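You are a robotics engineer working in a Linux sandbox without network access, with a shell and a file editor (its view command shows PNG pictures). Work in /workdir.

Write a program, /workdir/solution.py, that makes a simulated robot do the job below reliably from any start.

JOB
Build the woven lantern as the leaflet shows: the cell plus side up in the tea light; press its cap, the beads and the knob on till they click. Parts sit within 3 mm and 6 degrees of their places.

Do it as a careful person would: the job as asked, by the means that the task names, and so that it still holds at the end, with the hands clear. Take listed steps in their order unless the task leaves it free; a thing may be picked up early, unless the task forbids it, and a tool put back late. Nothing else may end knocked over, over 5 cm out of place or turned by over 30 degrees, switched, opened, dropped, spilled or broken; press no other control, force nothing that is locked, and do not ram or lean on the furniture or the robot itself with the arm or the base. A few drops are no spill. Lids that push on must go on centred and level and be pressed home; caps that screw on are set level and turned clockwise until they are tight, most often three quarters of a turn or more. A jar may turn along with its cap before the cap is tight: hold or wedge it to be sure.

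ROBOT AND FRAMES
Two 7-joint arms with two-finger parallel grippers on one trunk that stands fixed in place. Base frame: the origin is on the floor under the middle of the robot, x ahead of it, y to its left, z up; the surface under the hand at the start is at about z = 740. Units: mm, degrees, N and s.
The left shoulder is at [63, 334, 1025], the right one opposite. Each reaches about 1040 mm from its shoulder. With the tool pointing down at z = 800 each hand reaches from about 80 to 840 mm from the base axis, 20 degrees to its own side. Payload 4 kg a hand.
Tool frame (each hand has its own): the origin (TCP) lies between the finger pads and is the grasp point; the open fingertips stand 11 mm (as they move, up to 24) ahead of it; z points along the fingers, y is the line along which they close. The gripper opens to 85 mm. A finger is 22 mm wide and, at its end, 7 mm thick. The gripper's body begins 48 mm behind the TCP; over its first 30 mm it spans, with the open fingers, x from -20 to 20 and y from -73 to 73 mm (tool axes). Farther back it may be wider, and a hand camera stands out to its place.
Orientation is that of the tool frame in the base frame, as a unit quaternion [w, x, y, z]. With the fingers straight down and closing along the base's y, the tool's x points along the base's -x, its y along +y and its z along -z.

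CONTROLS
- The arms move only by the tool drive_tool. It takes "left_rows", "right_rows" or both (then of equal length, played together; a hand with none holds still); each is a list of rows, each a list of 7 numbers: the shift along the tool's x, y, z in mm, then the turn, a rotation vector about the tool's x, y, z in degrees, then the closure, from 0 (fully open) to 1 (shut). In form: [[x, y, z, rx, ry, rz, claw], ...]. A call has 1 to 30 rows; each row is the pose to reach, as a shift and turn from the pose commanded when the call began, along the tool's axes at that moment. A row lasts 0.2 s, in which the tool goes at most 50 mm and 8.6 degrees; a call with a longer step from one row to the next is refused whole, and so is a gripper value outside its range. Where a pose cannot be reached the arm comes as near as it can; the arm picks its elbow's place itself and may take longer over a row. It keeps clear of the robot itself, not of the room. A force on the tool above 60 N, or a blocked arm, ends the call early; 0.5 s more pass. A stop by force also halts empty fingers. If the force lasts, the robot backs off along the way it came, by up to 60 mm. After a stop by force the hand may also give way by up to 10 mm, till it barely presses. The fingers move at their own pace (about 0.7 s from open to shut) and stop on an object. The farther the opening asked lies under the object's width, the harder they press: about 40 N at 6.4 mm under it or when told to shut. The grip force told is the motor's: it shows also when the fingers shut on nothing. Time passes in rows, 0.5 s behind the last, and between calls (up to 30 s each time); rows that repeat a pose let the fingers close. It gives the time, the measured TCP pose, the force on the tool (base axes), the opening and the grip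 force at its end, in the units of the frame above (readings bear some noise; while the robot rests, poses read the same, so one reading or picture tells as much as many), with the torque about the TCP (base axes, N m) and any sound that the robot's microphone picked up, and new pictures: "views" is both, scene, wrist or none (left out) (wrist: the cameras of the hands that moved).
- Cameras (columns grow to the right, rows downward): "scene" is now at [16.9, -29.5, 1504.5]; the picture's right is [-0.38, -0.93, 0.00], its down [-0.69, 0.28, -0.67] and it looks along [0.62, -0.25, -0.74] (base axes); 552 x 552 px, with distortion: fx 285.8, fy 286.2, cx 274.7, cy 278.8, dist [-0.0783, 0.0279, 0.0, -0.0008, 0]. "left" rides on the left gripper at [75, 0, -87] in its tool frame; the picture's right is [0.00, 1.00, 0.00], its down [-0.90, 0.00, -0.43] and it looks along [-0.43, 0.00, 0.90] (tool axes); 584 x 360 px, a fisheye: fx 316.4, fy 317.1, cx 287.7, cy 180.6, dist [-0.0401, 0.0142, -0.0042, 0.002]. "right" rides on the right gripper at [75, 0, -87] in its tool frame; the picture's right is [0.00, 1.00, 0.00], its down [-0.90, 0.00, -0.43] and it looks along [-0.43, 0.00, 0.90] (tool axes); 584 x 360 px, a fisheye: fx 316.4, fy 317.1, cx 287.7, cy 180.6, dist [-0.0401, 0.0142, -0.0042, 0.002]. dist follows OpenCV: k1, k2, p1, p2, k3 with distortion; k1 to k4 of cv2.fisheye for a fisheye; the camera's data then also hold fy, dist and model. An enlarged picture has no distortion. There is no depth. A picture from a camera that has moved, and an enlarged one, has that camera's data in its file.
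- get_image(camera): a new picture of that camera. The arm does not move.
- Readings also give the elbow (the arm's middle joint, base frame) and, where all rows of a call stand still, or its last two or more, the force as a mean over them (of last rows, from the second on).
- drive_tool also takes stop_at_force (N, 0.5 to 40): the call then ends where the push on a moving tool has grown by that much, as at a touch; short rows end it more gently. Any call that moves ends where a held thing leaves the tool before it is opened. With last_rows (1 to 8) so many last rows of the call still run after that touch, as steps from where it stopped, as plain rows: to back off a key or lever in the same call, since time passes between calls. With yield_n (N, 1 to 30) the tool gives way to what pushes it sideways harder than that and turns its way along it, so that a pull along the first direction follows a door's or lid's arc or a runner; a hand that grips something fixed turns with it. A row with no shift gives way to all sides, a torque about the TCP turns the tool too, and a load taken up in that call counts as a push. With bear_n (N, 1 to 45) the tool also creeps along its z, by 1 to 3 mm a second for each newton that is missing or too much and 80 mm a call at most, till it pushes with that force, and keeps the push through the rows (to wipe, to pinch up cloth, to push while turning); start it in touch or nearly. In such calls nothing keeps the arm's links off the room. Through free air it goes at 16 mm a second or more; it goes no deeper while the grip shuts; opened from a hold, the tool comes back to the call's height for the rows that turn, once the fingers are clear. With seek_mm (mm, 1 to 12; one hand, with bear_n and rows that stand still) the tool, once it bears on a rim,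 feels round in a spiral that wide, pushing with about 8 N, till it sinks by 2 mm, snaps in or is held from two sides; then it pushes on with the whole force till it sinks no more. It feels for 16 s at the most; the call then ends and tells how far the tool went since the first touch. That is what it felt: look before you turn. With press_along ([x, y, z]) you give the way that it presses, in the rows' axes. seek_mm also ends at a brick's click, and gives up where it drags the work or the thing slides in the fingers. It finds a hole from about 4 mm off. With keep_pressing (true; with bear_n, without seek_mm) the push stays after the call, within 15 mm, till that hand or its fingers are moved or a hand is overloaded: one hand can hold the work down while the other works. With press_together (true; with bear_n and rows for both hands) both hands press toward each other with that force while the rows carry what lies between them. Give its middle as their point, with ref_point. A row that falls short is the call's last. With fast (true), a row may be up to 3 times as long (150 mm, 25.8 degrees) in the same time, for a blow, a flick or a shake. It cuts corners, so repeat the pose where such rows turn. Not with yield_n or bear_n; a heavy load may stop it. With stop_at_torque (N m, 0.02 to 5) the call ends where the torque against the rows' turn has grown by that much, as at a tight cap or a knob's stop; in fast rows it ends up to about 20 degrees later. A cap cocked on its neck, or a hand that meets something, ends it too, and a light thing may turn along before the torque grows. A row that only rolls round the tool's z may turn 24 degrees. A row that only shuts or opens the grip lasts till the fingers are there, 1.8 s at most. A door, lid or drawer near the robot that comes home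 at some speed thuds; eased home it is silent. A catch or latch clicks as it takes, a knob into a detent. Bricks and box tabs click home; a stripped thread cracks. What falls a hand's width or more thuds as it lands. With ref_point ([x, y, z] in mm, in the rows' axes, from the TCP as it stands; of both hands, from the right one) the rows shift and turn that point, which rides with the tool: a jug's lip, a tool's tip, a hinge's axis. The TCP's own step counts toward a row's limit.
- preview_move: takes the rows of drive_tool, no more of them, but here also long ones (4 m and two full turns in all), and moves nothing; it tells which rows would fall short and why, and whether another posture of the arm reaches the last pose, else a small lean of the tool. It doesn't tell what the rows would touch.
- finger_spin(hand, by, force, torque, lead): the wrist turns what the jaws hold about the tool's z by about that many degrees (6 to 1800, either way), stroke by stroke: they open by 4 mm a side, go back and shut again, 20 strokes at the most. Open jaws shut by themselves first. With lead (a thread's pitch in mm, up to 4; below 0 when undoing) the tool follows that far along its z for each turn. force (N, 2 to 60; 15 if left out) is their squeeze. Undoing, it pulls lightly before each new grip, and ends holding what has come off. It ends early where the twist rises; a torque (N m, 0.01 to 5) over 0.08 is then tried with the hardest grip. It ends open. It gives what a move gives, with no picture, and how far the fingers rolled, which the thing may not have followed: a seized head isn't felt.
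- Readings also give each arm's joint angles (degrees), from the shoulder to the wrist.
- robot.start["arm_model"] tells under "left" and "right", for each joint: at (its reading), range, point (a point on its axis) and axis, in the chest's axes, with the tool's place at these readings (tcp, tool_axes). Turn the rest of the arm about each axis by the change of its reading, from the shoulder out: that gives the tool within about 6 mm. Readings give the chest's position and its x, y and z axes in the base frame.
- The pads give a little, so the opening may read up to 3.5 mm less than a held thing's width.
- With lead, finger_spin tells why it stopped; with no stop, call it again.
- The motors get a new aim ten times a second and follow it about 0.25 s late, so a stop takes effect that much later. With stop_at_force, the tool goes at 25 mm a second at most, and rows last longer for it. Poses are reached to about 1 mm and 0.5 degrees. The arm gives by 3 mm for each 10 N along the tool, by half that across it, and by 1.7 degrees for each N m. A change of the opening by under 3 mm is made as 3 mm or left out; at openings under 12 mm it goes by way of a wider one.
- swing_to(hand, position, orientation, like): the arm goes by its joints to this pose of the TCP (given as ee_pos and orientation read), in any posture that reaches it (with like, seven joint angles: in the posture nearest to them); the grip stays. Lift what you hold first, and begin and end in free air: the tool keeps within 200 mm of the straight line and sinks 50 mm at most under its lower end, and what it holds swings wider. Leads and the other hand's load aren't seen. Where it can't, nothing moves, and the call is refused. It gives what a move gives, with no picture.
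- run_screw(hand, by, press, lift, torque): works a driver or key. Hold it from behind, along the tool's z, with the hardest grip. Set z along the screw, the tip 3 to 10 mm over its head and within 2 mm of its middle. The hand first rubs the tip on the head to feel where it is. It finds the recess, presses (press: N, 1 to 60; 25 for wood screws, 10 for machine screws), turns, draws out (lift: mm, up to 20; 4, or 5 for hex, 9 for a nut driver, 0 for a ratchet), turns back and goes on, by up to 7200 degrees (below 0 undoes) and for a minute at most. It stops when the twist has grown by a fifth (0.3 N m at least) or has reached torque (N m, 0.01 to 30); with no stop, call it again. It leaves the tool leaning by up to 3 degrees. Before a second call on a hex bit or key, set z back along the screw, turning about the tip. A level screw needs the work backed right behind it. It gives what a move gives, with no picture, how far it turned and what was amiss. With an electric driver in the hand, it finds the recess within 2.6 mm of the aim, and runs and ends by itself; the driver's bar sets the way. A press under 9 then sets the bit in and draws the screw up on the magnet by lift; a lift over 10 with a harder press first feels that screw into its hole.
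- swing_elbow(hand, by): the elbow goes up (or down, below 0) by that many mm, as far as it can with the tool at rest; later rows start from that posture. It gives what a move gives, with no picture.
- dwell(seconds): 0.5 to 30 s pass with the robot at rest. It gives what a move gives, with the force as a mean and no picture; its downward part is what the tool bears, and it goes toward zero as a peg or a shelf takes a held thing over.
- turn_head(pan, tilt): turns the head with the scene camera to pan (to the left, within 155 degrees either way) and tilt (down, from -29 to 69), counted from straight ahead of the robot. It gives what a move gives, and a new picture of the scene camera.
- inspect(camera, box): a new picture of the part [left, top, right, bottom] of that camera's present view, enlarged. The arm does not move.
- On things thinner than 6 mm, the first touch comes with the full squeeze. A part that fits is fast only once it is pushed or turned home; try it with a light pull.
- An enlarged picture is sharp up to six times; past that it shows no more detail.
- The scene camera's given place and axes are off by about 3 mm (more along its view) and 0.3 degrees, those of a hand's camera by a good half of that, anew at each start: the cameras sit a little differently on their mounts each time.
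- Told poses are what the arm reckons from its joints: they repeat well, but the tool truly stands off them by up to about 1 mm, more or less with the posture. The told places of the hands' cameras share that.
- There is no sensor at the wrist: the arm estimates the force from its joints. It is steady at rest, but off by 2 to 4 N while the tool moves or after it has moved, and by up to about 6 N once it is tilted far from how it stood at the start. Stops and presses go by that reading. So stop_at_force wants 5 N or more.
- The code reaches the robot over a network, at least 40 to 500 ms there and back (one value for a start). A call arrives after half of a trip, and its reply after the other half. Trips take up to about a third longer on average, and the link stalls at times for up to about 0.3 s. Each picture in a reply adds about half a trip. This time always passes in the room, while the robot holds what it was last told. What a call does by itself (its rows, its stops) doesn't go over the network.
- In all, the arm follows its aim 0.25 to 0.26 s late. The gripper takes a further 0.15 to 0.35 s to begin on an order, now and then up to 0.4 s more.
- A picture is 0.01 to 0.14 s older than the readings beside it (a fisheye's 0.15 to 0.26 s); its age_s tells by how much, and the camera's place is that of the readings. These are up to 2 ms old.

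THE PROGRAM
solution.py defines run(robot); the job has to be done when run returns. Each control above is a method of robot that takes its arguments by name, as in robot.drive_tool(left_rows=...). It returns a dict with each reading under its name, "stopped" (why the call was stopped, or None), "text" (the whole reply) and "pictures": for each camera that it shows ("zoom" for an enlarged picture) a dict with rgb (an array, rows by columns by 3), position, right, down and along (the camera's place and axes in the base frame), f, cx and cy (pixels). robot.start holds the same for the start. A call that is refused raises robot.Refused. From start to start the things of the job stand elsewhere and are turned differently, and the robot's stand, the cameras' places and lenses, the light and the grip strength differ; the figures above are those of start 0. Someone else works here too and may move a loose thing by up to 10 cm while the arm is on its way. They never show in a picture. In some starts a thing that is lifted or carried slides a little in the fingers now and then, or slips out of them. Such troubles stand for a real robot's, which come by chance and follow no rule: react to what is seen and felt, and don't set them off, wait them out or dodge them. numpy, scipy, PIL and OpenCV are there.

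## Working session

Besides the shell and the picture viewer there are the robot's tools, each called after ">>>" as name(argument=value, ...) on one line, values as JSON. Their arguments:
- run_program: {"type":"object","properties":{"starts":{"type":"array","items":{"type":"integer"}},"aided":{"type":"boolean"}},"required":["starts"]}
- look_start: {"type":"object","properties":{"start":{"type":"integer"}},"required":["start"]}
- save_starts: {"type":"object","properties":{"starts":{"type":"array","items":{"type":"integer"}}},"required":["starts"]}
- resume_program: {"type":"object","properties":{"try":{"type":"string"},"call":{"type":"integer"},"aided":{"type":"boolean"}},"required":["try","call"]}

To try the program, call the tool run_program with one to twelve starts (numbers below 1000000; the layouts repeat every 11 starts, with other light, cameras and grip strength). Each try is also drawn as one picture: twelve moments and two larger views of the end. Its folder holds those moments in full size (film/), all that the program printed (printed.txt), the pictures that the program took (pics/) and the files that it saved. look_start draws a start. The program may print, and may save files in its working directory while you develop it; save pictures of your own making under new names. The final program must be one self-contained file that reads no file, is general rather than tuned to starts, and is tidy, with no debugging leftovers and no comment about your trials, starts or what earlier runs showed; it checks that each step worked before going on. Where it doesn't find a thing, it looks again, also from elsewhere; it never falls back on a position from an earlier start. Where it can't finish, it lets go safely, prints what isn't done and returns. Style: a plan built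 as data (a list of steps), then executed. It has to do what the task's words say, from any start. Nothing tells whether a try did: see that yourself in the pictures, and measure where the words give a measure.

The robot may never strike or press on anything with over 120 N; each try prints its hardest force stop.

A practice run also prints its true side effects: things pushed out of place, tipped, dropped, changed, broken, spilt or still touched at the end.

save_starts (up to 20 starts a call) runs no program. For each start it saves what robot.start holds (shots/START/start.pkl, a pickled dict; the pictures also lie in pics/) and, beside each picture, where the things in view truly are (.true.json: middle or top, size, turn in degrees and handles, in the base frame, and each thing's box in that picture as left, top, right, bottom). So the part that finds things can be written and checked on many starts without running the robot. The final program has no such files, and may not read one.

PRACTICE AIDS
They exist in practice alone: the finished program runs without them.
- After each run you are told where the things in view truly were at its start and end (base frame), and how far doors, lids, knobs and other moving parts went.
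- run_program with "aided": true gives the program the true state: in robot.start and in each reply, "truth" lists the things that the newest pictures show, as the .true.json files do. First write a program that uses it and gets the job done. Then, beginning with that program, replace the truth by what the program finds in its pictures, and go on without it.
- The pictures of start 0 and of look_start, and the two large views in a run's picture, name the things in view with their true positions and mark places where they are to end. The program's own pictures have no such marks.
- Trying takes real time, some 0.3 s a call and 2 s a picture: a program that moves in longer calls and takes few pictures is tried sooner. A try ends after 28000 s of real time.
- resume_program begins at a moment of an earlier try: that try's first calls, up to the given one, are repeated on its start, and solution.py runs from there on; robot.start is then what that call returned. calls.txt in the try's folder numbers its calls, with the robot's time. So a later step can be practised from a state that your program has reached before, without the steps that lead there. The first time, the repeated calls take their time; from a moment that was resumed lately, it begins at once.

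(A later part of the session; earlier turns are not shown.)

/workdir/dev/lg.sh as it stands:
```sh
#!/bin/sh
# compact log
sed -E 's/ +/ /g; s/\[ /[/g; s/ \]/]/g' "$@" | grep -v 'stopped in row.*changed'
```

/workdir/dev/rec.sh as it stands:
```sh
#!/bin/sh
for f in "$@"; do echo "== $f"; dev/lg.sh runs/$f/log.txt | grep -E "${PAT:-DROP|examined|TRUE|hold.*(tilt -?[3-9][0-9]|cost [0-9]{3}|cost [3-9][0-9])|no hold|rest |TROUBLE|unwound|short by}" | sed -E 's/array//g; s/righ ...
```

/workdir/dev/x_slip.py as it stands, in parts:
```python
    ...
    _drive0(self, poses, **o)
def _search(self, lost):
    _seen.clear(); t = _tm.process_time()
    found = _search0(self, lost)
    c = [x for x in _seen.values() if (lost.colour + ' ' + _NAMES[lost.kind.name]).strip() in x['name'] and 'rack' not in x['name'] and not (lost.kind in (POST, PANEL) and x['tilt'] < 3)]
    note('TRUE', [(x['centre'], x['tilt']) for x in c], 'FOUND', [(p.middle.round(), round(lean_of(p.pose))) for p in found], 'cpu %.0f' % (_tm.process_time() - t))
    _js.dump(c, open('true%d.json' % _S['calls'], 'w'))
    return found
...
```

>>> run_program(starts=[0,2,4,5,6,7], aided=true)

```text
start 0: the program crashed; ended at 720 s after 372 calls; force stops 0; side effects: none; picture: runs/030_start0/film.png
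truly, at the start (base frame, mm): tea light body middle [575.0, -280.0, 747.0], turned -9.0 degrees; coin cell middle [520.0, -227.0, 756.0], turned -90.0 degrees; paper shade middle [625.0, -165.0, 775.0], turned -63.0 degrees; grooved post middle [718.0, -140.0, 812.0], turned -90.0 degrees; grooved post middle [772.0, -140.0, 812.0], turned -90.0 degrees; grooved post middle [718.0, -194.0, 812.0], turned -90.0 degrees; grooved post middle [772.0, -194.0, 812.0], turned -90.0 degrees; red woven panel middle [617.0, -627.0, 795.0], turned -90.0 degrees; blue woven panel middle [663.0, -627.0, 795.0], turned -90.0 degrees; red woven panel middle [755.0, -627.0, 795.0], turned -90.0 degrees; blue woven panel middle [709.0, -627.0, 795.0], turned -90.0 degrees; top frame middle [764.0, -377.0, 744.0], turned 2.0 degrees; red card arch middle [525.0, -627.0, 774.0], turned -90.0 degrees; blue card arch middle [571.0, -627.0, 778.0], turned -90.0 degrees; flame cap middle [670.0, -258.0, 755.0], turned -49.0 degrees; gold bead middle [463.0, -468.0, 749.0], turned -97.0 degrees
truly, at the end (base frame, mm): tea light body middle [626.0, -418.0, 773.0], turned -19.0 degrees; coin cell middle [626.0, -417.0, 779.0], turned -89.0 degrees; paper shade middle [626.0, -418.0, 801.0], turned -63.0 degrees; grooved post middle [580.0, -464.0, 820.0], turned -90.0 degrees; grooved post middle [672.0, -372.0, 820.0], turned -90.0 degrees; grooved post middle [671.0, -464.0, 820.0], turned -90.0 degrees; grooved post middle [786.0, -329.0, 755.0], turned 10.0 degrees; red woven panel middle [617.0, -627.0, 795.0], turned -90.0 degrees; blue woven panel middle [663.0, -627.0, 795.0], turned -90.0 degrees; red woven panel middle [755.0, -627.0, 795.0], turned -90.0 degrees; blue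 woven panel middle [709.0, -627.0, 795.0], turned -90.0 degrees; top frame middle [764.0, -377.0, 744.0], turned 2.0 degrees; red card arch middle [525.0, -627.0, 774.0], turned -90.0 degrees; blue card arch middle [571.0, -627.0, 778.0], turned -90.0 degrees; flame cap middle [626.0, -418.0, 791.0], turned -49.0 degrees; gold bead middle [463.0, -468.0, 749.0], turned -97.0 degrees
tea light: the tea light has slipped out of the fingers
near right post: the post has slipped out of the fingers
far left post: the post has slipped out of the fingers
Traceback (most recent call last):
  File "solution.py", line 1915, in run
    builder.carry_out(step)
    ~~~~~~~~~~~~~~~~~^^^^^^
  File "solution.py", line 1898, in carry_out
    self.attempt(step)
    ~~~~~~~~~~~~^^^^^^
  File "solution.py", line 1887, in attempt
    self.fetch(step)
    ~~~~~~~~~~^^^^^^
  File "solution.py", line 1629, in fetch
    self.search_for(Part(step.kind, np.eye(4), step.colour), afresh=looked > 2)
    ~~~~~~~~~~~~~~~^^^^^^^^^^^^^^^^^^^^^^^^^^^^^^^^^^^^^^^^^^^^^^^^^^^^^^^^^^^^
TypeError: _search() got an unexpected keyword argument 'afresh'

start 2: the program crashed; ended at 901 s after 418 calls; force stops 0; side effects: none; picture: runs/030_start2/film.png
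truly, at the start (base frame, mm): tea light body middle [484.0, -157.0, 747.0], turned 40.0 degrees; coin cell middle [520.0, -227.0, 756.0], turned -90.0 degrees; paper shade middle [426.0, -375.0, 775.0], turned 24.0 degrees; grooved post middle [718.0, -141.0, 812.0], turned -90.0 degrees; grooved post middle [772.0, -141.0, 812.0], turned -90.0 degrees; grooved post middle [718.0, -195.0, 812.0], turned -90.0 degrees; grooved post middle [772.0, -195.0, 812.0], turned -90.0 degrees; red woven panel middle [616.0, -627.0, 795.0], turned -90.0 degrees; blue woven panel middle [662.0, -628.0, 795.0], turned -90.0 degrees; red woven panel middle [754.0, -627.0, 795.0], turned -90.0 degrees; blue woven panel middle [708.0, -627.0, 795.0], turned -90.0 degrees; top frame middle [777.0, -398.0, 744.0], turned -87.0 degrees; red card arch middle [525.0, -627.0, 774.0], turned -90.0 degrees; blue card arch middle [571.0, -627.0, 778.0], turned -90.0 degrees; flame cap middle [642.0, -211.0, 755.0], turned 73.0 degrees; gold bead middle [466.0, -277.0, 749.0], turned -25.0 degrees
truly, at the end (base frame, mm): tea light body middle [625.0, -417.0, 773.0], turned 66.0 degrees; coin cell middle [626.0, -417.0, 779.0], turned -33.0 degrees; paper shade middle [626.0, -417.0, 801.0], turned 25.0 degrees; grooved post middle [671.0, -463.0, 820.0], turned -90.0 degrees; grooved post middle [672.0, -371.0, 820.0], turned -91.0 degrees; grooved post middle [724.0, -214.0, 765.0], turned -90.0 degrees; grooved post middle [579.0, -463.0, 820.0], turned -90.0 degrees; red woven panel middle [616.0, -627.0, 795.0], turned -90.0 degrees; blue woven panel middle [662.0, -628.0, 795.0], turned -90.0 degrees; red woven panel middle [754.0, -627.0, 795.0], turned -90.0 degrees; blue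 woven panel middle [708.0, -627.0, 795.0], turned -90.0 degrees; top frame middle [777.0, -398.0, 744.0], turned -87.0 degrees; red card arch middle [525.0, -627.0, 774.0], turned -90.0 degrees; blue card arch middle [571.0, -627.0, 778.0], turned -90.0 degrees; flame cap middle [625.0, -417.0, 791.0], turned 80.0 degrees; gold bead middle [466.0, -277.0, 749.0], turned -25.0 degrees
tea light: the tea light has slipped out of the fingers
cell: the cell has slipped out of the fingers
cap: the cap has slipped out of the fingers
far right post: the post has slipped out of the fingers
Traceback (most recent call last):
  File "solution.py", line 1915, in run
    builder.carry_out(step)
    ~~~~~~~~~~~~~~~~~^^^^^^
  File "solution.py", line 1898, in carry_out
    self.attempt(step)
    ~~~~~~~~~~~~^^^^^^
  File "solution.py", line 1887, in attempt
    self.fetch(step)
    ~~~~~~~~~~^^^^^^
  File "solution.py", line 1629, in fetch
    self.search_for(Part(step.kind, np.eye(4), step.colour), afresh=looked > 2)
    ~~~~~~~~~~~~~~~^^^^^^^^^^^^^^^^^^^^^^^^^^^^^^^^^^^^^^^^^^^^^^^^^^^^^^^^^^^^
TypeError: _search() got an unexpected keyword argument 'afresh'

start 4: the program crashed; ended at 622 s after 267 calls; force stops 0; side effects: none; picture: runs/030_start4/film.png
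truly, at the start (base frame, mm): tea light body middle [578.0, -257.0, 747.0], turned 85.0 degrees; coin cell middle [520.0, -227.0, 756.0], turned -90.0 degrees; paper shade middle [723.0, -254.0, 775.0], turned 70.0 degrees; grooved post middle [718.0, -140.0, 812.0], turned -90.0 degrees; grooved post middle [772.0, -140.0, 812.0], turned -90.0 degrees; grooved post middle [718.0, -194.0, 812.0], turned -90.0 degrees; grooved post middle [772.0, -194.0, 812.0], turned -90.0 degrees; red woven panel middle [617.0, -627.0, 795.0], turned -90.0 degrees; blue woven panel middle [663.0, -627.0, 795.0], turned -90.0 degrees; red woven panel middle [755.0, -627.0, 795.0], turned -90.0 degrees; blue woven panel middle [709.0, -627.0, 795.0], turned -90.0 degrees; top frame middle [771.0, -367.0, 744.0], turned -86.0 degrees; red card arch middle [525.0, -627.0, 774.0], turned -90.0 degrees; blue card arch middle [571.0, -627.0, 778.0], turned -90.0 degrees; flame cap middle [421.0, -413.0, 755.0], turned -121.0 degrees; gold bead middle [738.0, -96.0, 749.0], turned 79.0 degrees
truly, at the end (base frame, mm): tea light body middle [626.0, -417.0, 773.0], turned 106.0 degrees; coin cell middle [626.0, -417.0, 781.0], turned -90.0 degrees; paper shade middle [723.0, -254.0, 775.0], turned 70.0 degrees; grooved post middle [718.0, -140.0, 812.0], turned -90.0 degrees; grooved post middle [772.0, -140.0, 812.0], turned -90.0 degrees; grooved post middle [718.0, -194.0, 812.0], turned -90.0 degrees; grooved post middle [772.0, -194.0, 812.0], turned -90.0 degrees; red woven panel middle [617.0, -627.0, 795.0], turned -90.0 degrees; blue woven panel middle [663.0, -627.0, 795.0], turned -90.0 degrees; red woven panel middle [755.0, -627.0, 795.0], turned -90.0 degrees; blue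 woven panel middle [709.0, -627.0, 795.0], turned -90.0 degrees; top frame middle [771.0, -367.0, 744.0], turned -86.0 degrees; red card arch middle [525.0, -627.0, 774.0], turned -90.0 degrees; blue card arch middle [571.0, -627.0, 778.0], turned -90.0 degrees; flame cap middle [316.0, -345.0, 751.0], turned 24.0 degrees; gold bead middle [738.0, -96.0, 749.0], turned 79.0 degrees
tea light: the tea light has slipped out of the fingers
cell: the cell has slipped out of the fingers
cap: the cap has slipped out of the fingers
Traceback (most recent call last):
  File "solution.py", line 1915, in run
    builder.carry_out(step)
    ~~~~~~~~~~~~~~~~~^^^^^^
  File "solution.py", line 1898, in carry_out
    self.attempt(step)
    ~~~~~~~~~~~~^^^^^^
  File "solution.py", line 1887, in attempt
    self.fetch(step)
    ~~~~~~~~~~^^^^^^
  File "solution.py", line 1629, in fetch
    self.search_for(Part(step.kind, np.eye(4), step.colour), afresh=looked > 2)
    ~~~~~~~~~~~~~~~^^^^^^^^^^^^^^^^^^^^^^^^^^^^^^^^^^^^^^^^^^^^^^^^^^^^^^^^^^^^
TypeError: _search() got an unexpected keyword argument 'afresh'

start 5: the program ran to its end; ended at 1065 s after 453 calls; force stops 0; side effects: none; picture: runs/030_start5/film.png
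truly, at the start (base frame, mm): tea light body middle [702.0, -305.0, 747.0], turned 15.0 degrees; coin cell middle [520.0, -227.0, 756.0], turned -90.0 degrees; paper shade middle [343.0, -356.0, 775.0], turned 143.0 degrees; grooved post middle [718.0, -140.0, 812.0], turned -90.0 degrees; grooved post middle [772.0, -140.0, 812.0], turned -90.0 degrees; grooved post middle [718.0, -194.0, 812.0], turned -90.0 degrees; grooved post middle [772.0, -194.0, 812.0], turned -90.0 degrees; red woven panel middle [617.0, -627.0, 795.0], turned -90.0 degrees; blue woven panel middle [663.0, -627.0, 795.0], turned -90.0 degrees; red woven panel middle [755.0, -627.0, 795.0], turned -90.0 degrees; blue woven panel middle [709.0, -627.0, 795.0], turned -90.0 degrees; top frame middle [775.0, -404.0, 744.0], turned -87.0 degrees; red card arch middle [525.0, -627.0, 774.0], turned -90.0 degrees; blue card arch middle [571.0, -627.0, 778.0], turned -90.0 degrees; flame cap middle [493.0, -292.0, 755.0], turned 167.0 degrees; gold bead middle [487.0, -509.0, 749.0], turned -125.0 degrees
truly, at the end (base frame, mm): 
tea light: the tea light has slipped out of the fingers
shade: the shade has slipped out of the fingers
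near right post: the post has slipped out of the fingers

start 6: the program crashed; ended at 839 s after 453 calls; force stops 0; side effects: none; picture: runs/030_start6/film.png
truly, at the start (base frame, mm): tea light body middle [445.0, -270.0, 747.0], turned 99.0 degrees; coin cell middle [520.0, -227.0, 756.0], turned -90.0 degrees; paper shade middle [641.0, -211.0, 775.0], turned -64.0 degrees; grooved post middle [718.0, -141.0, 812.0], turned -90.0 degrees; grooved post middle [772.0, -141.0, 812.0], turned -90.0 degrees; grooved post middle [718.0, -195.0, 812.0], turned -90.0 degrees; grooved post middle [772.0, -195.0, 812.0], turned -90.0 degrees; red woven panel middle [616.0, -627.0, 795.0], turned -90.0 degrees; blue woven panel middle [662.0, -628.0, 795.0], turned -90.0 degrees; red woven panel middle [754.0, -627.0, 795.0], turned -90.0 degrees; blue woven panel middle [708.0, -627.0, 795.0], turned -90.0 degrees; top frame middle [774.0, -412.0, 744.0], turned -84.0 degrees; red card arch middle [525.0, -627.0, 774.0], turned -90.0 degrees; blue card arch middle [571.0, -627.0, 778.0], turned -90.0 degrees; flame cap middle [669.0, -294.0, 755.0], turned -122.0 degrees; gold bead middle [487.0, -476.0, 749.0], turned -14.0 degrees
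truly, at the end (base frame, mm): tea light body middle [626.0, -419.0, 773.0], turned 90.0 degrees; coin cell middle [625.0, -419.0, 779.0], turned -103.0 degrees; paper shade middle [626.0, -418.0, 801.0], turned -19.0 degrees; grooved post middle [580.0, -464.0, 820.0], turned -90.0 degrees; grooved post middle [671.0, -372.0, 820.0], turned -90.0 degrees; grooved post middle [672.0, -464.0, 820.0], turned -90.0 degrees; grooved post middle [772.0, -194.0, 812.0], turned -93.0 degrees; red woven panel middle [616.0, -627.0, 795.0], turned -90.0 degrees; blue woven panel middle [662.0, -628.0, 795.0], turned -90.0 degrees; red woven panel middle [754.0, -627.0, 795.0], turned -90.0 degrees; blue woven panel middle [708.0, -627.0, 795.0], turned -90.0 degrees; top frame middle [774.0, -412.0, 744.0], turned -84.0 degrees; red card arch middle [525.0, -627.0, 774.0], turned -90.0 degrees; blue card arch middle [571.0, -627.0, 778.0], turned -90.0 degrees; gold bead middle [487.0, -476.0, 749.0], turned -14.0 degrees; gold bead middle [493.0, -420.0, 749.0], turned -32.0 degrees
tea light: the tea light has slipped out of the fingers
cell: the cell has slipped out of the fingers
cell: the cell doesn't sit right
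far left post: the post has slipped out of the fingers
Traceback (most recent call last):
  File "solution.py", line 1915, in run
    builder.carry_out(step)
    ~~~~~~~~~~~~~~~~~^^^^^^
  File "solution.py", line 1898, in carry_out
    self.attempt(step)
    ~~~~~~~~~~~~^^^^^^
  File "solution.py", line 1887, in attempt
    self.fetch(step)
    ~~~~~~~~~~^^^^^^
  File "solution.py", line 1629, in fetch
    self.search_for(Part(step.kind, np.eye(4), step.colour), afresh=looked > 2)
    ~~~~~~~~~~~~~~~^^^^^^^^^^^^^^^^^^^^^^^^^^^^^^^^^^^^^^^^^^^^^^^^^^^^^^^^^^^^
TypeError: _search() got an unexpected keyword argument 'afresh'

start 7: the program crashed; ended at 368 s after 168 calls; force stops 0; side effects: none; picture: runs/030_start7/film.png
truly, at the start (base frame, mm): tea light body middle [455.0, -594.0, 747.0], turned -113.0 degrees; coin cell middle [520.0, -227.0, 756.0], turned -90.0 degrees; paper shade middle [752.0, -268.0, 775.0], turned 74.0 degrees; grooved post middle [718.0, -141.0, 812.0], turned -90.0 degrees; grooved post middle [772.0, -141.0, 812.0], turned -90.0 degrees; grooved post middle [718.0, -195.0, 812.0], turned -90.0 degrees; grooved post middle [772.0, -195.0, 812.0], turned -90.0 degrees; red woven panel middle [616.0, -627.0, 795.0], turned -90.0 degrees; blue woven panel middle [662.0, -628.0, 795.0], turned -90.0 degrees; red woven panel middle [754.0, -627.0, 795.0], turned -90.0 degrees; blue woven panel middle [708.0, -627.0, 795.0], turned -90.0 degrees; top frame middle [761.0, -438.0, 744.0], turned -3.0 degrees; red card arch middle [525.0, -627.0, 774.0], turned -90.0 degrees; blue card arch middle [571.0, -627.0, 778.0], turned -90.0 degrees; flame cap middle [429.0, -255.0, 755.0], turned -45.0 degrees; gold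 bead middle [656.0, -259.0, 749.0], turned 3.0 degrees
truly, at the end (base frame, mm): tea light body middle [625.0, -417.0, 773.0], turned -105.0 degrees; coin cell middle [548.0, -297.0, 742.0], turned -91.0 degrees; paper shade middle [752.0, -268.0, 775.0], turned 74.0 degrees; grooved post middle [718.0, -141.0, 812.0], turned -90.0 degrees; grooved post middle [772.0, -141.0, 812.0], turned -90.0 degrees; grooved post middle [718.0, -195.0, 812.0], turned -90.0 degrees; grooved post middle [772.0, -195.0, 812.0], turned -90.0 degrees; red woven panel middle [616.0, -627.0, 795.0], turned -90.0 degrees; blue woven panel middle [662.0, -628.0, 795.0], turned -90.0 degrees; red woven panel middle [754.0, -627.0, 795.0], turned -90.0 degrees; blue woven panel middle [708.0, -627.0, 795.0], turned -90.0 degrees; top frame middle [761.0, -438.0, 744.0], turned -3.0 degrees; red card arch middle [525.0, -627.0, 774.0], turned -90.0 degrees; blue card arch middle [571.0, -627.0, 778.0], turned -90.0 degrees; flame cap middle [429.0, -255.0, 755.0], turned -45.0 degrees; gold bead middle [656.0, -259.0, 749.0], turned 3.0 degrees
tea light: the tea light has slipped out of the fingers
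cell: the cell has slipped out of the fingers
Traceback (most recent call last):
  File "solution.py", line 1915, in run
    builder.carry_out(step)
    ~~~~~~~~~~~~~~~~~^^^^^^
  File "solution.py", line 1898, in carry_out
    self.attempt(step)
    ~~~~~~~~~~~~^^^^^^
  File "solution.py", line 1887, in attempt
    self.fetch(step)
    ~~~~~~~~~~^^^^^^
  File "solution.py", line 1629, in fetch
    self.search_for(Part(step.kind, np.eye(4), step.colour), afresh=looked > 2)
    ~~~~~~~~~~~~~~~^^^^^^^^^^^^^^^^^^^^^^^^^^^^^^^^^^^^^^^^^^^^^^^^^^^^^^^^^^^^
TypeError: _search() got an unexpected keyword argument 'afresh'
```

```bash
cd /workdir && sed -i 's/def _search(self, lost):/def _search(self, lost, **k):/; s/_search0(self, lost)$/_search0(self, lost, **k)/' dev/x_slip.py && PAT="examined|TRUE|hold.*(tilt -?[3-9][0-9]|cost [0-9]{3}|cost [3-9][0-9])|no hold|rest |unwound|short by|plus.*,.*," dev/rec.sh 030_start{0,2,4,5,6,7}
```

```text
== 030_start0
 47 89 TROUBLE the tea light has slipped out of the fingers
 77 150 examined [576. -292. 745.6] lean 0 q 0.76
 77 150 TRUE [([575.0, -291.0, 747.0], 0)] FOUND [(([576., -292., 745.]), 0)] cpu 39
 189 360 TROUBLE the post has slipped out of the fingers
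 219 425 examined [643.3 -309.5 801.3] lean 0 q 0.70
 219 425 TRUE [] FOUND [(([643., -310., 801.]), 0)] cpu 25
 252 489 TROUBLE the post has slipped out of the fingers
 282 553 examined [782.3 -319.7 774.] lean 55 q 0.34
 291 571 examined [782. -296.5 749.5] lean 64 q 0.30
 302 592 examined [521.4 -239.3 757.] lean 138 q 0.11
 311 612 examined [721.2 -186.2 787.6] lean 166 q 0.15
 320 629 examined [780.6 -238.8 855.4] lean 161 q 0.15
 329 647 examined [762.8 -190.1 807.7] lean 161 q 0.21
 329 647 TRUE [([786.0, -329.0, 755.0], 90)] FOUND [] cpu 40
== 030_start2
 49 100 TROUBLE the tea light has slipped out of the fingers
 79 164 examined [472.9 -153.6 745.7] lean 0 q 0.77
 79 164 TRUE [([473.0, -154.0, 747.0], 0)] FOUND [(([473., -154., 745.]), 0)] cpu 39
 108 242 TROUBLE the cell has slipped out of the fingers
 139 311 examined [501.7 -184.9 742.6] lean 0 q 0.85
 139 311 plus [0.22, 0.2, 0.22] [0.21, 0.2, 0.22]
 139 311 TRUE [([502.0, -185.0, 742.0], 0)] FOUND [(([502., -185., 742.]), 0)] cpu 36
 167 383 TROUBLE the cap has slipped out of the fingers
 197 450 examined [633. -296.1 746.1] lean 1 q 0.73
 197 450 TRUE [([633.0, -296.0, 755.0], 0)] FOUND [(([633., -296., 746.]), 0)] cpu 39
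 250 567 TROUBLE the post has slipped out of the fingers
 280 636 examined [729.8 -216.1 793.8] lean 147 q 0.28
 289 654 examined [734.9 -211. 832.5] lean 16 q 0.29
 298 674 examined [721.1 -221.9 762.8] lean 73 q 0.50
 307 693 examined [724.6 -267. 787.1] lean 160 q 0.19
 316 712 examined [710.2 -272.5 739.4] lean 114 q 0.21
 326 733 examined [535.8 -232.1 754.1] lean 113 q 0.03
 326 733 TRUE [([724.0, -214.0, 765.0], 72)] FOUND [] cpu 40
== 030_start4
 50 96 TROUBLE the tea light has slipped out of the fingers
 79 154 examined [579.8 -263.9 745.4] lean 0 q 0.77
 79 154 TRUE [([580.0, -264.0, 747.0], 0)] FOUND [(([580., -264., 745.]), 0)] cpu 39
 106 226 TROUBLE the cell has slipped out of the fingers
 136 289 examined [520.9 -226.6 756.6] lean 0 q 0.82
 136 289 plus [0.2, 0.19, 0.21] [0.21, 0.2, 0.21]
 136 289 TRUE [([521.0, -226.0, 756.0], 0)] FOUND [(([521., -227., 757.]), 0)] cpu 36
 164 357 TROUBLE the cap has slipped out of the fingers
 194 421 examined [479.8 -388.8 756.9] lean 134 q 0.83
 194 421 TRUE [([477.0, -395.0, 751.0], 133)] FOUND [(([480., -389., 757.]), 134)] cpu 40
 194 421 hold [481.63 -384.77 761.71 116.94 -64.68 4.25] yaw 222 tilt 5 roll 23 cost 232.3 w 39 [-0. 2. 5.]
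 202 469 rest [350.53 -342.33 760.06 61.87 -61.79 -73.84] yaw 180 tilt -54 cost 88.6 lean 80
 237 543 examined [322.6 -345.2 756.7] lean 132 q 0.53
 247 579 examined [625.2 -417.8 768.8] lean 177 q 0.79
 247 579 TRUE [([316.0, -345.0, 751.0], 132)] FOUND [] cpu 55
== 030_start5
 78 156 TROUBLE the tea light has slipped out of the fingers
 107 222 examined [650.6 -172.2 758.5] lean 90 q 0.74
 107 222 TRUE [([652.0, -171.0, 758.0], 90)] FOUND [(([651., -172., 759.]), 90)] cpu 41
 107 222 hold [645.66 -174.23 759.05 -17.94 88.49 17.94] yaw 20 tilt -19 roll 15 cost 210.9 w 38 [-4. -1. 4.]
 115 276 rest [377.31 -559.52 757.59 66.45 34.93 -138.78] yaw 220 tilt -54 cost 65.7 lean 56
 151 362 examined [374.6 -554.5 745.3] lean 0 q 0.71
 151 362 TRUE [([375.0, -554.0, 747.0], 0)] FOUND [(([375., -554., 745.]), 0)] cpu 43
 229 527 TROUBLE the shade has slipped out of the fingers
 259 595 examined [518.1 -319.9 768.4] lean 89 q 0.73
 259 595 TRUE [([518.0, -320.0, 768.0], 90)] FOUND [(([518., -320., 769.]), 89)] cpu 42
 259 595 hold [504.14 -352.66 768.35 -87.84 18.02 -18.02] yaw 67 tilt -30 roll 0 cost 121.0 w 57 [0. 6. 52.]
 267 650 rest [625.15 -247.96 740.47 -0.84 -0.06 10.] yaw 280 tilt 60 cost 15.3 lean 1
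 305 740 examined [625.2 -246.1 774.6] lean 180 q 0.81
 305 740 TRUE [] FOUND [(([625., -246., 776.]), 0)] cpu 42
 358 862 TROUBLE the post has slipped out of the fingers
 389 932 examined [620. -211.2 747.] lean 90 q 0.74
 389 932 TRUE [([615.0, -211.0, 747.0], 90)] FOUND [(([620., -211., 747.]), 90)] cpu 23
 389 932 hold [669.05 -210.23 747.36 -0.86 -90.03 2.6] yaw 181 tilt 15 roll 2 cost 34.1 w 14 [6. -0. 90.]
 430 1023 hold [775.7 -138.1 758.05 0. 0. 0.] yaw 180 tilt 30 roll 0 cost 12.7 w 14 [1. 0. 86.]
== 030_start6
 78 137 TROUBLE the tea light has slipped out of the fingers
 108 193 examined [373.6 -277.6 745.3] lean 0 q 0.73
 108 193 TRUE [([374.0, -277.0, 747.0], 0)] FOUND [(([374., -278., 745.]), 0)] cpu 38
 135 261 TROUBLE the cell has slipped out of the fingers
 165 321 examined [520.6 -229.6 756.7] lean 0 q 0.84
 165 321 plus [0.21, 0.18, 0.21] [0.22, 0.19, 0.21]
 165 321 TRUE [([521.0, -229.0, 756.0], 0)] FOUND [(([521., -230., 757.]), 0)] cpu 35
 189 367 TROUBLE the cell doesn't sit right
 219 431 examined [624.4 -419. 780.6] lean 1 q 0.78
 219 431 plus [0.19, 0.14, 0.19] [0.19, 0.14, 0.2]
 219 431 TRUE [([625.0, -418.0, 781.0], 1)] FOUND [(([624., -419., 781.]), 0)] cpu 34
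 334 624 TROUBLE the post has slipped out of the fingers
 364 684 examined [771.1 -195.2 806.9] lean 0 q 0.64
 374 702 examined [717.7 -196.2 793.6] lean 168 q 0.17
 383 720 examined [509.6 -259.5 773.6] lean 128 q 0.12
 392 737 examined [516.7 -207.9 743.9] lean 129 q 0.08
 401 755 examined [779. -207.2 773.1] lean 165 q 0.28
 410 771 examined [756.6 -174.5 766.9] lean 95 q 0.17
 410 771 TRUE [] FOUND [] cpu 40
== 030_start7
 46 89 TROUBLE the tea light has slipped out of the fingers
 76 152 examined [455.7 -594.7 745.2] lean 1 q 0.70
 76 152 TRUE [([456.0, -594.0, 747.0], 0)] FOUND [(([456., -595., 745.]), 0)] cpu 40
 103 225 TROUBLE the cell has slipped out of the fingers
 135 293 examined [549.8 -281.3 742.3] lean 1 q 0.71
 135 293 plus [0.18, 0.17, 0.19] [0.2, 0.18, 0.2]
 135 293 TRUE [([550.0, -281.0, 742.0], 0)] FOUND [(([550., -281., 742.]), 0)] cpu 35
```

```bash
cd /workdir && dev/lg.sh runs/030_start7/log.txt | tail -14 | cut -c1-160; for f in runs/0{20,29,30}_*; do dev/lg.sh $f/log.txt | awk '/STEP cell/{p=1} /STEP cap/{p=0} p' | grep -E "down|seated" | tail -2 | cut -d' ' -f4-14 | tr '\n' ' '; echo $f; done; dev/lg.sh runs/030_start5/log.txt | awk '$1>=389 && $1<412' | cut -c1-150 | tail -14
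```

```text
 133 292 elbow [0.6 31.6 -18.5 87.5 10.9 62.7 83.4]
 135 293 examined [549.8 -281.3 742.3] lean 1 q 0.71
 135 293 credible 255 255 15.0 0.2
 135 293 plus [0.18, 0.17, 0.19] [0.2, 0.18, 0.2]
 135 293 TRUE [([550.0, -281.0, 742.0], 0)] FOUND [(array([550., -281., 742.]), 0)] cpu 35
 135 293 hold [549.77 -281.27 739.48 0. 0. -0.22] yaw 165 tilt -5 roll 0 cost 8.9 w 24 [1. -0. 11.]
 138 321 look [549.53 -281.3 739.83 0. 0. -0.22] 0.93
 138 321 plus [0.2] [0.19]
 141 326 > stopped in row 2 (right hand): the held thing left the tool; the commanded pose is now the measured one
 142 327 gripped 0.0 32.9 [-0.7 -0.2 -0.7] [0.79 -0.73 -3.39]
 164 356 hold [549.77 -281.27 739.48 0. 0. -0.22] yaw 90 tilt 0 roll 0 cost 8.8 w 24 [0. 0. 11.]
 166 365 > right hand out of reach, approached as far as the arm can: row 1
 166 365 elbow [23. 32.6 27.9 88.9 -16.6 62.6 -81.4]
 168 368 look [548.56 -284. 739.43 0. 0. -0.22] 0.11
down [0.18 -0.05 3.1 0.13 -0.06 -0.05] [-0.1 0.1 2.2] seated [-0.14 0.62 0.02 0.09 0.18 -0.] 0.92 runs/020_start1
down [0.55 -0.65 3.58 -0.34 -0.07 0.1] [0.7 0.2 0.1] seated [0.54 0.35 1.77 -0.21 -0.66 0.] 0.95 runs/020_start10
down [0.94 -0.11 3.59 0.03 0.19 -0.25] [0.2 -0.6 0.8] seated [-0.09 0.12 0.79 -0.14 0.27 -0.] 0.87 runs/020_start22
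down [0.59 -0.04 3.96 0.12 0.1 -0.03] [-0.7 -0.7 1.2] seated [-0.03 0.58 -1.06 -0.18 -0.06 -0.] 0.57 runs/020_start23
down [0.37 -0.38 3.86 -0.1 0.06 -0.21] [-2. -2. 1.9] seated [0.12 -0.16 1.41 -0.03 0.03 0.] 0.86 runs/020_start24
seated [0.46 -0.12 2.21 0.65 -0.59 0.] 0.9 seated [0.16 -0.15 1.93 0.21 -0.18 0.] 0.79 runs/020_start25
down [0.38 -0.04 3.59 -0.11 0. 0.3] [-0.1 1.8 0.8] seated [-0.33 -0.12 1.85 0.08 0.18 -0.] 0.91 runs/020_start6
down [0.81 0.06 2.57 -0.16 -0.15 0.11] [1. 1.5 1.5] seated [0.24 -0.16 -0.52 -0.01 -0.18 0.] 0.84 runs/020_start8
runs/029_start0
down [0.56 -0.19 2.86 -0.31 -0.08 -0.03] [0.3 0.3 2.] seated [0.33 0.02 0.08 -0.13 0.23 0.] 0.84 runs/029_start1
runs/029_start2
down [0.17 -0.08 3.51 -0.05 0.12 -0.12] [-0.3 -0.4 2.6] seated [-0.08 0.02 -0.3 -0.06 -0.18 -0.] 0.81 runs/029_start3
runs/029_start4
down [0.71 0.29 3.2 -0.1 -0.09 0.24] [-1.9 -0.1 0.5] seated [0.12 0.23 1.88 0.99 -2.52 0.] 0.86 runs/029_start5
down [0.56 0.48 2.73 -0.2 -0.17 0.26] [-0.2 -1.5 0.9] seated [0.26 0.16 1.1 0.1 -0.22 -0.] 0.91 runs/030_start0
down [0.59 -0.58 1.83 -0.3 -0.31 -0.24] [-0.8 -2.3 -1.] seated [0.19 0.61 0.25 -0.28 -0.02 -0.] 0.87 runs/030_start2
down [1.17 0.24 3.22 -0.22 -0.1 -0.24] [-0.6 -0.9 0.5] seated [0.81 0.05 1.74 -0.02 0.2 -0.] 0.94 runs/030_start4
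down [0.6 0.16 2.39 0.01 -0.07 -0.09] [-0.9 0.6 -1.2] seated [0.83 0.17 1.94 0.15 -0.5 -0.] 0.93 runs/030_start5
down [0.46 0.09 2.82 -0.03 -0.1 0.04] [2. 0.5 2.3] seated [0. -0.52 2.02 0.02 0.2 -0.] 0.9 runs/030_start6
runs/030_start7
 389 932 examined [620. -211.2 747.] lean 90 q 0.74
 389 932 credible 373 373 15.0 -0.4
 389 932 TRUE [([615.0, -211.0, 747.0], 90)] FOUND [(array([620., -211., 747.]), 90)] cpu 23
 389 932 hold [669.05 -210.23 747.36 -0.86 -90.03 2.6] yaw 181 tilt 15 roll 2 cost 34.1 w 14 [6. -0. 90.]
 394 952 gripped 14.4 27.7 [0.9 -0.8 -0.7] [-0.26 0.46 -0.33]
 401 969 lantern [-0.31 0.45 -0.12] 0.94 [0.2 -0.25 0.21 -0.02 0.02 0.03] 0.97
 401 969 held change [0.59 -0.23 0.58 0.03 0.35 -0.23] 0.75 w 14.0
 404 978 down [-0.01 -0. 0.19 0.01 -0.05 0.03] [0.8 -4.3 0.5]
 408 983 seated [0.26 0.31 0.04 -0.37 -0.02 0.05] 0.72
 408 983 STEP far left post
 408 983 hold [775.7 -192.1 758.05 0. 0. 0.] yaw 180 tilt 20 roll 0 cost 8.2 w 14 [1. 0. 86.]
```

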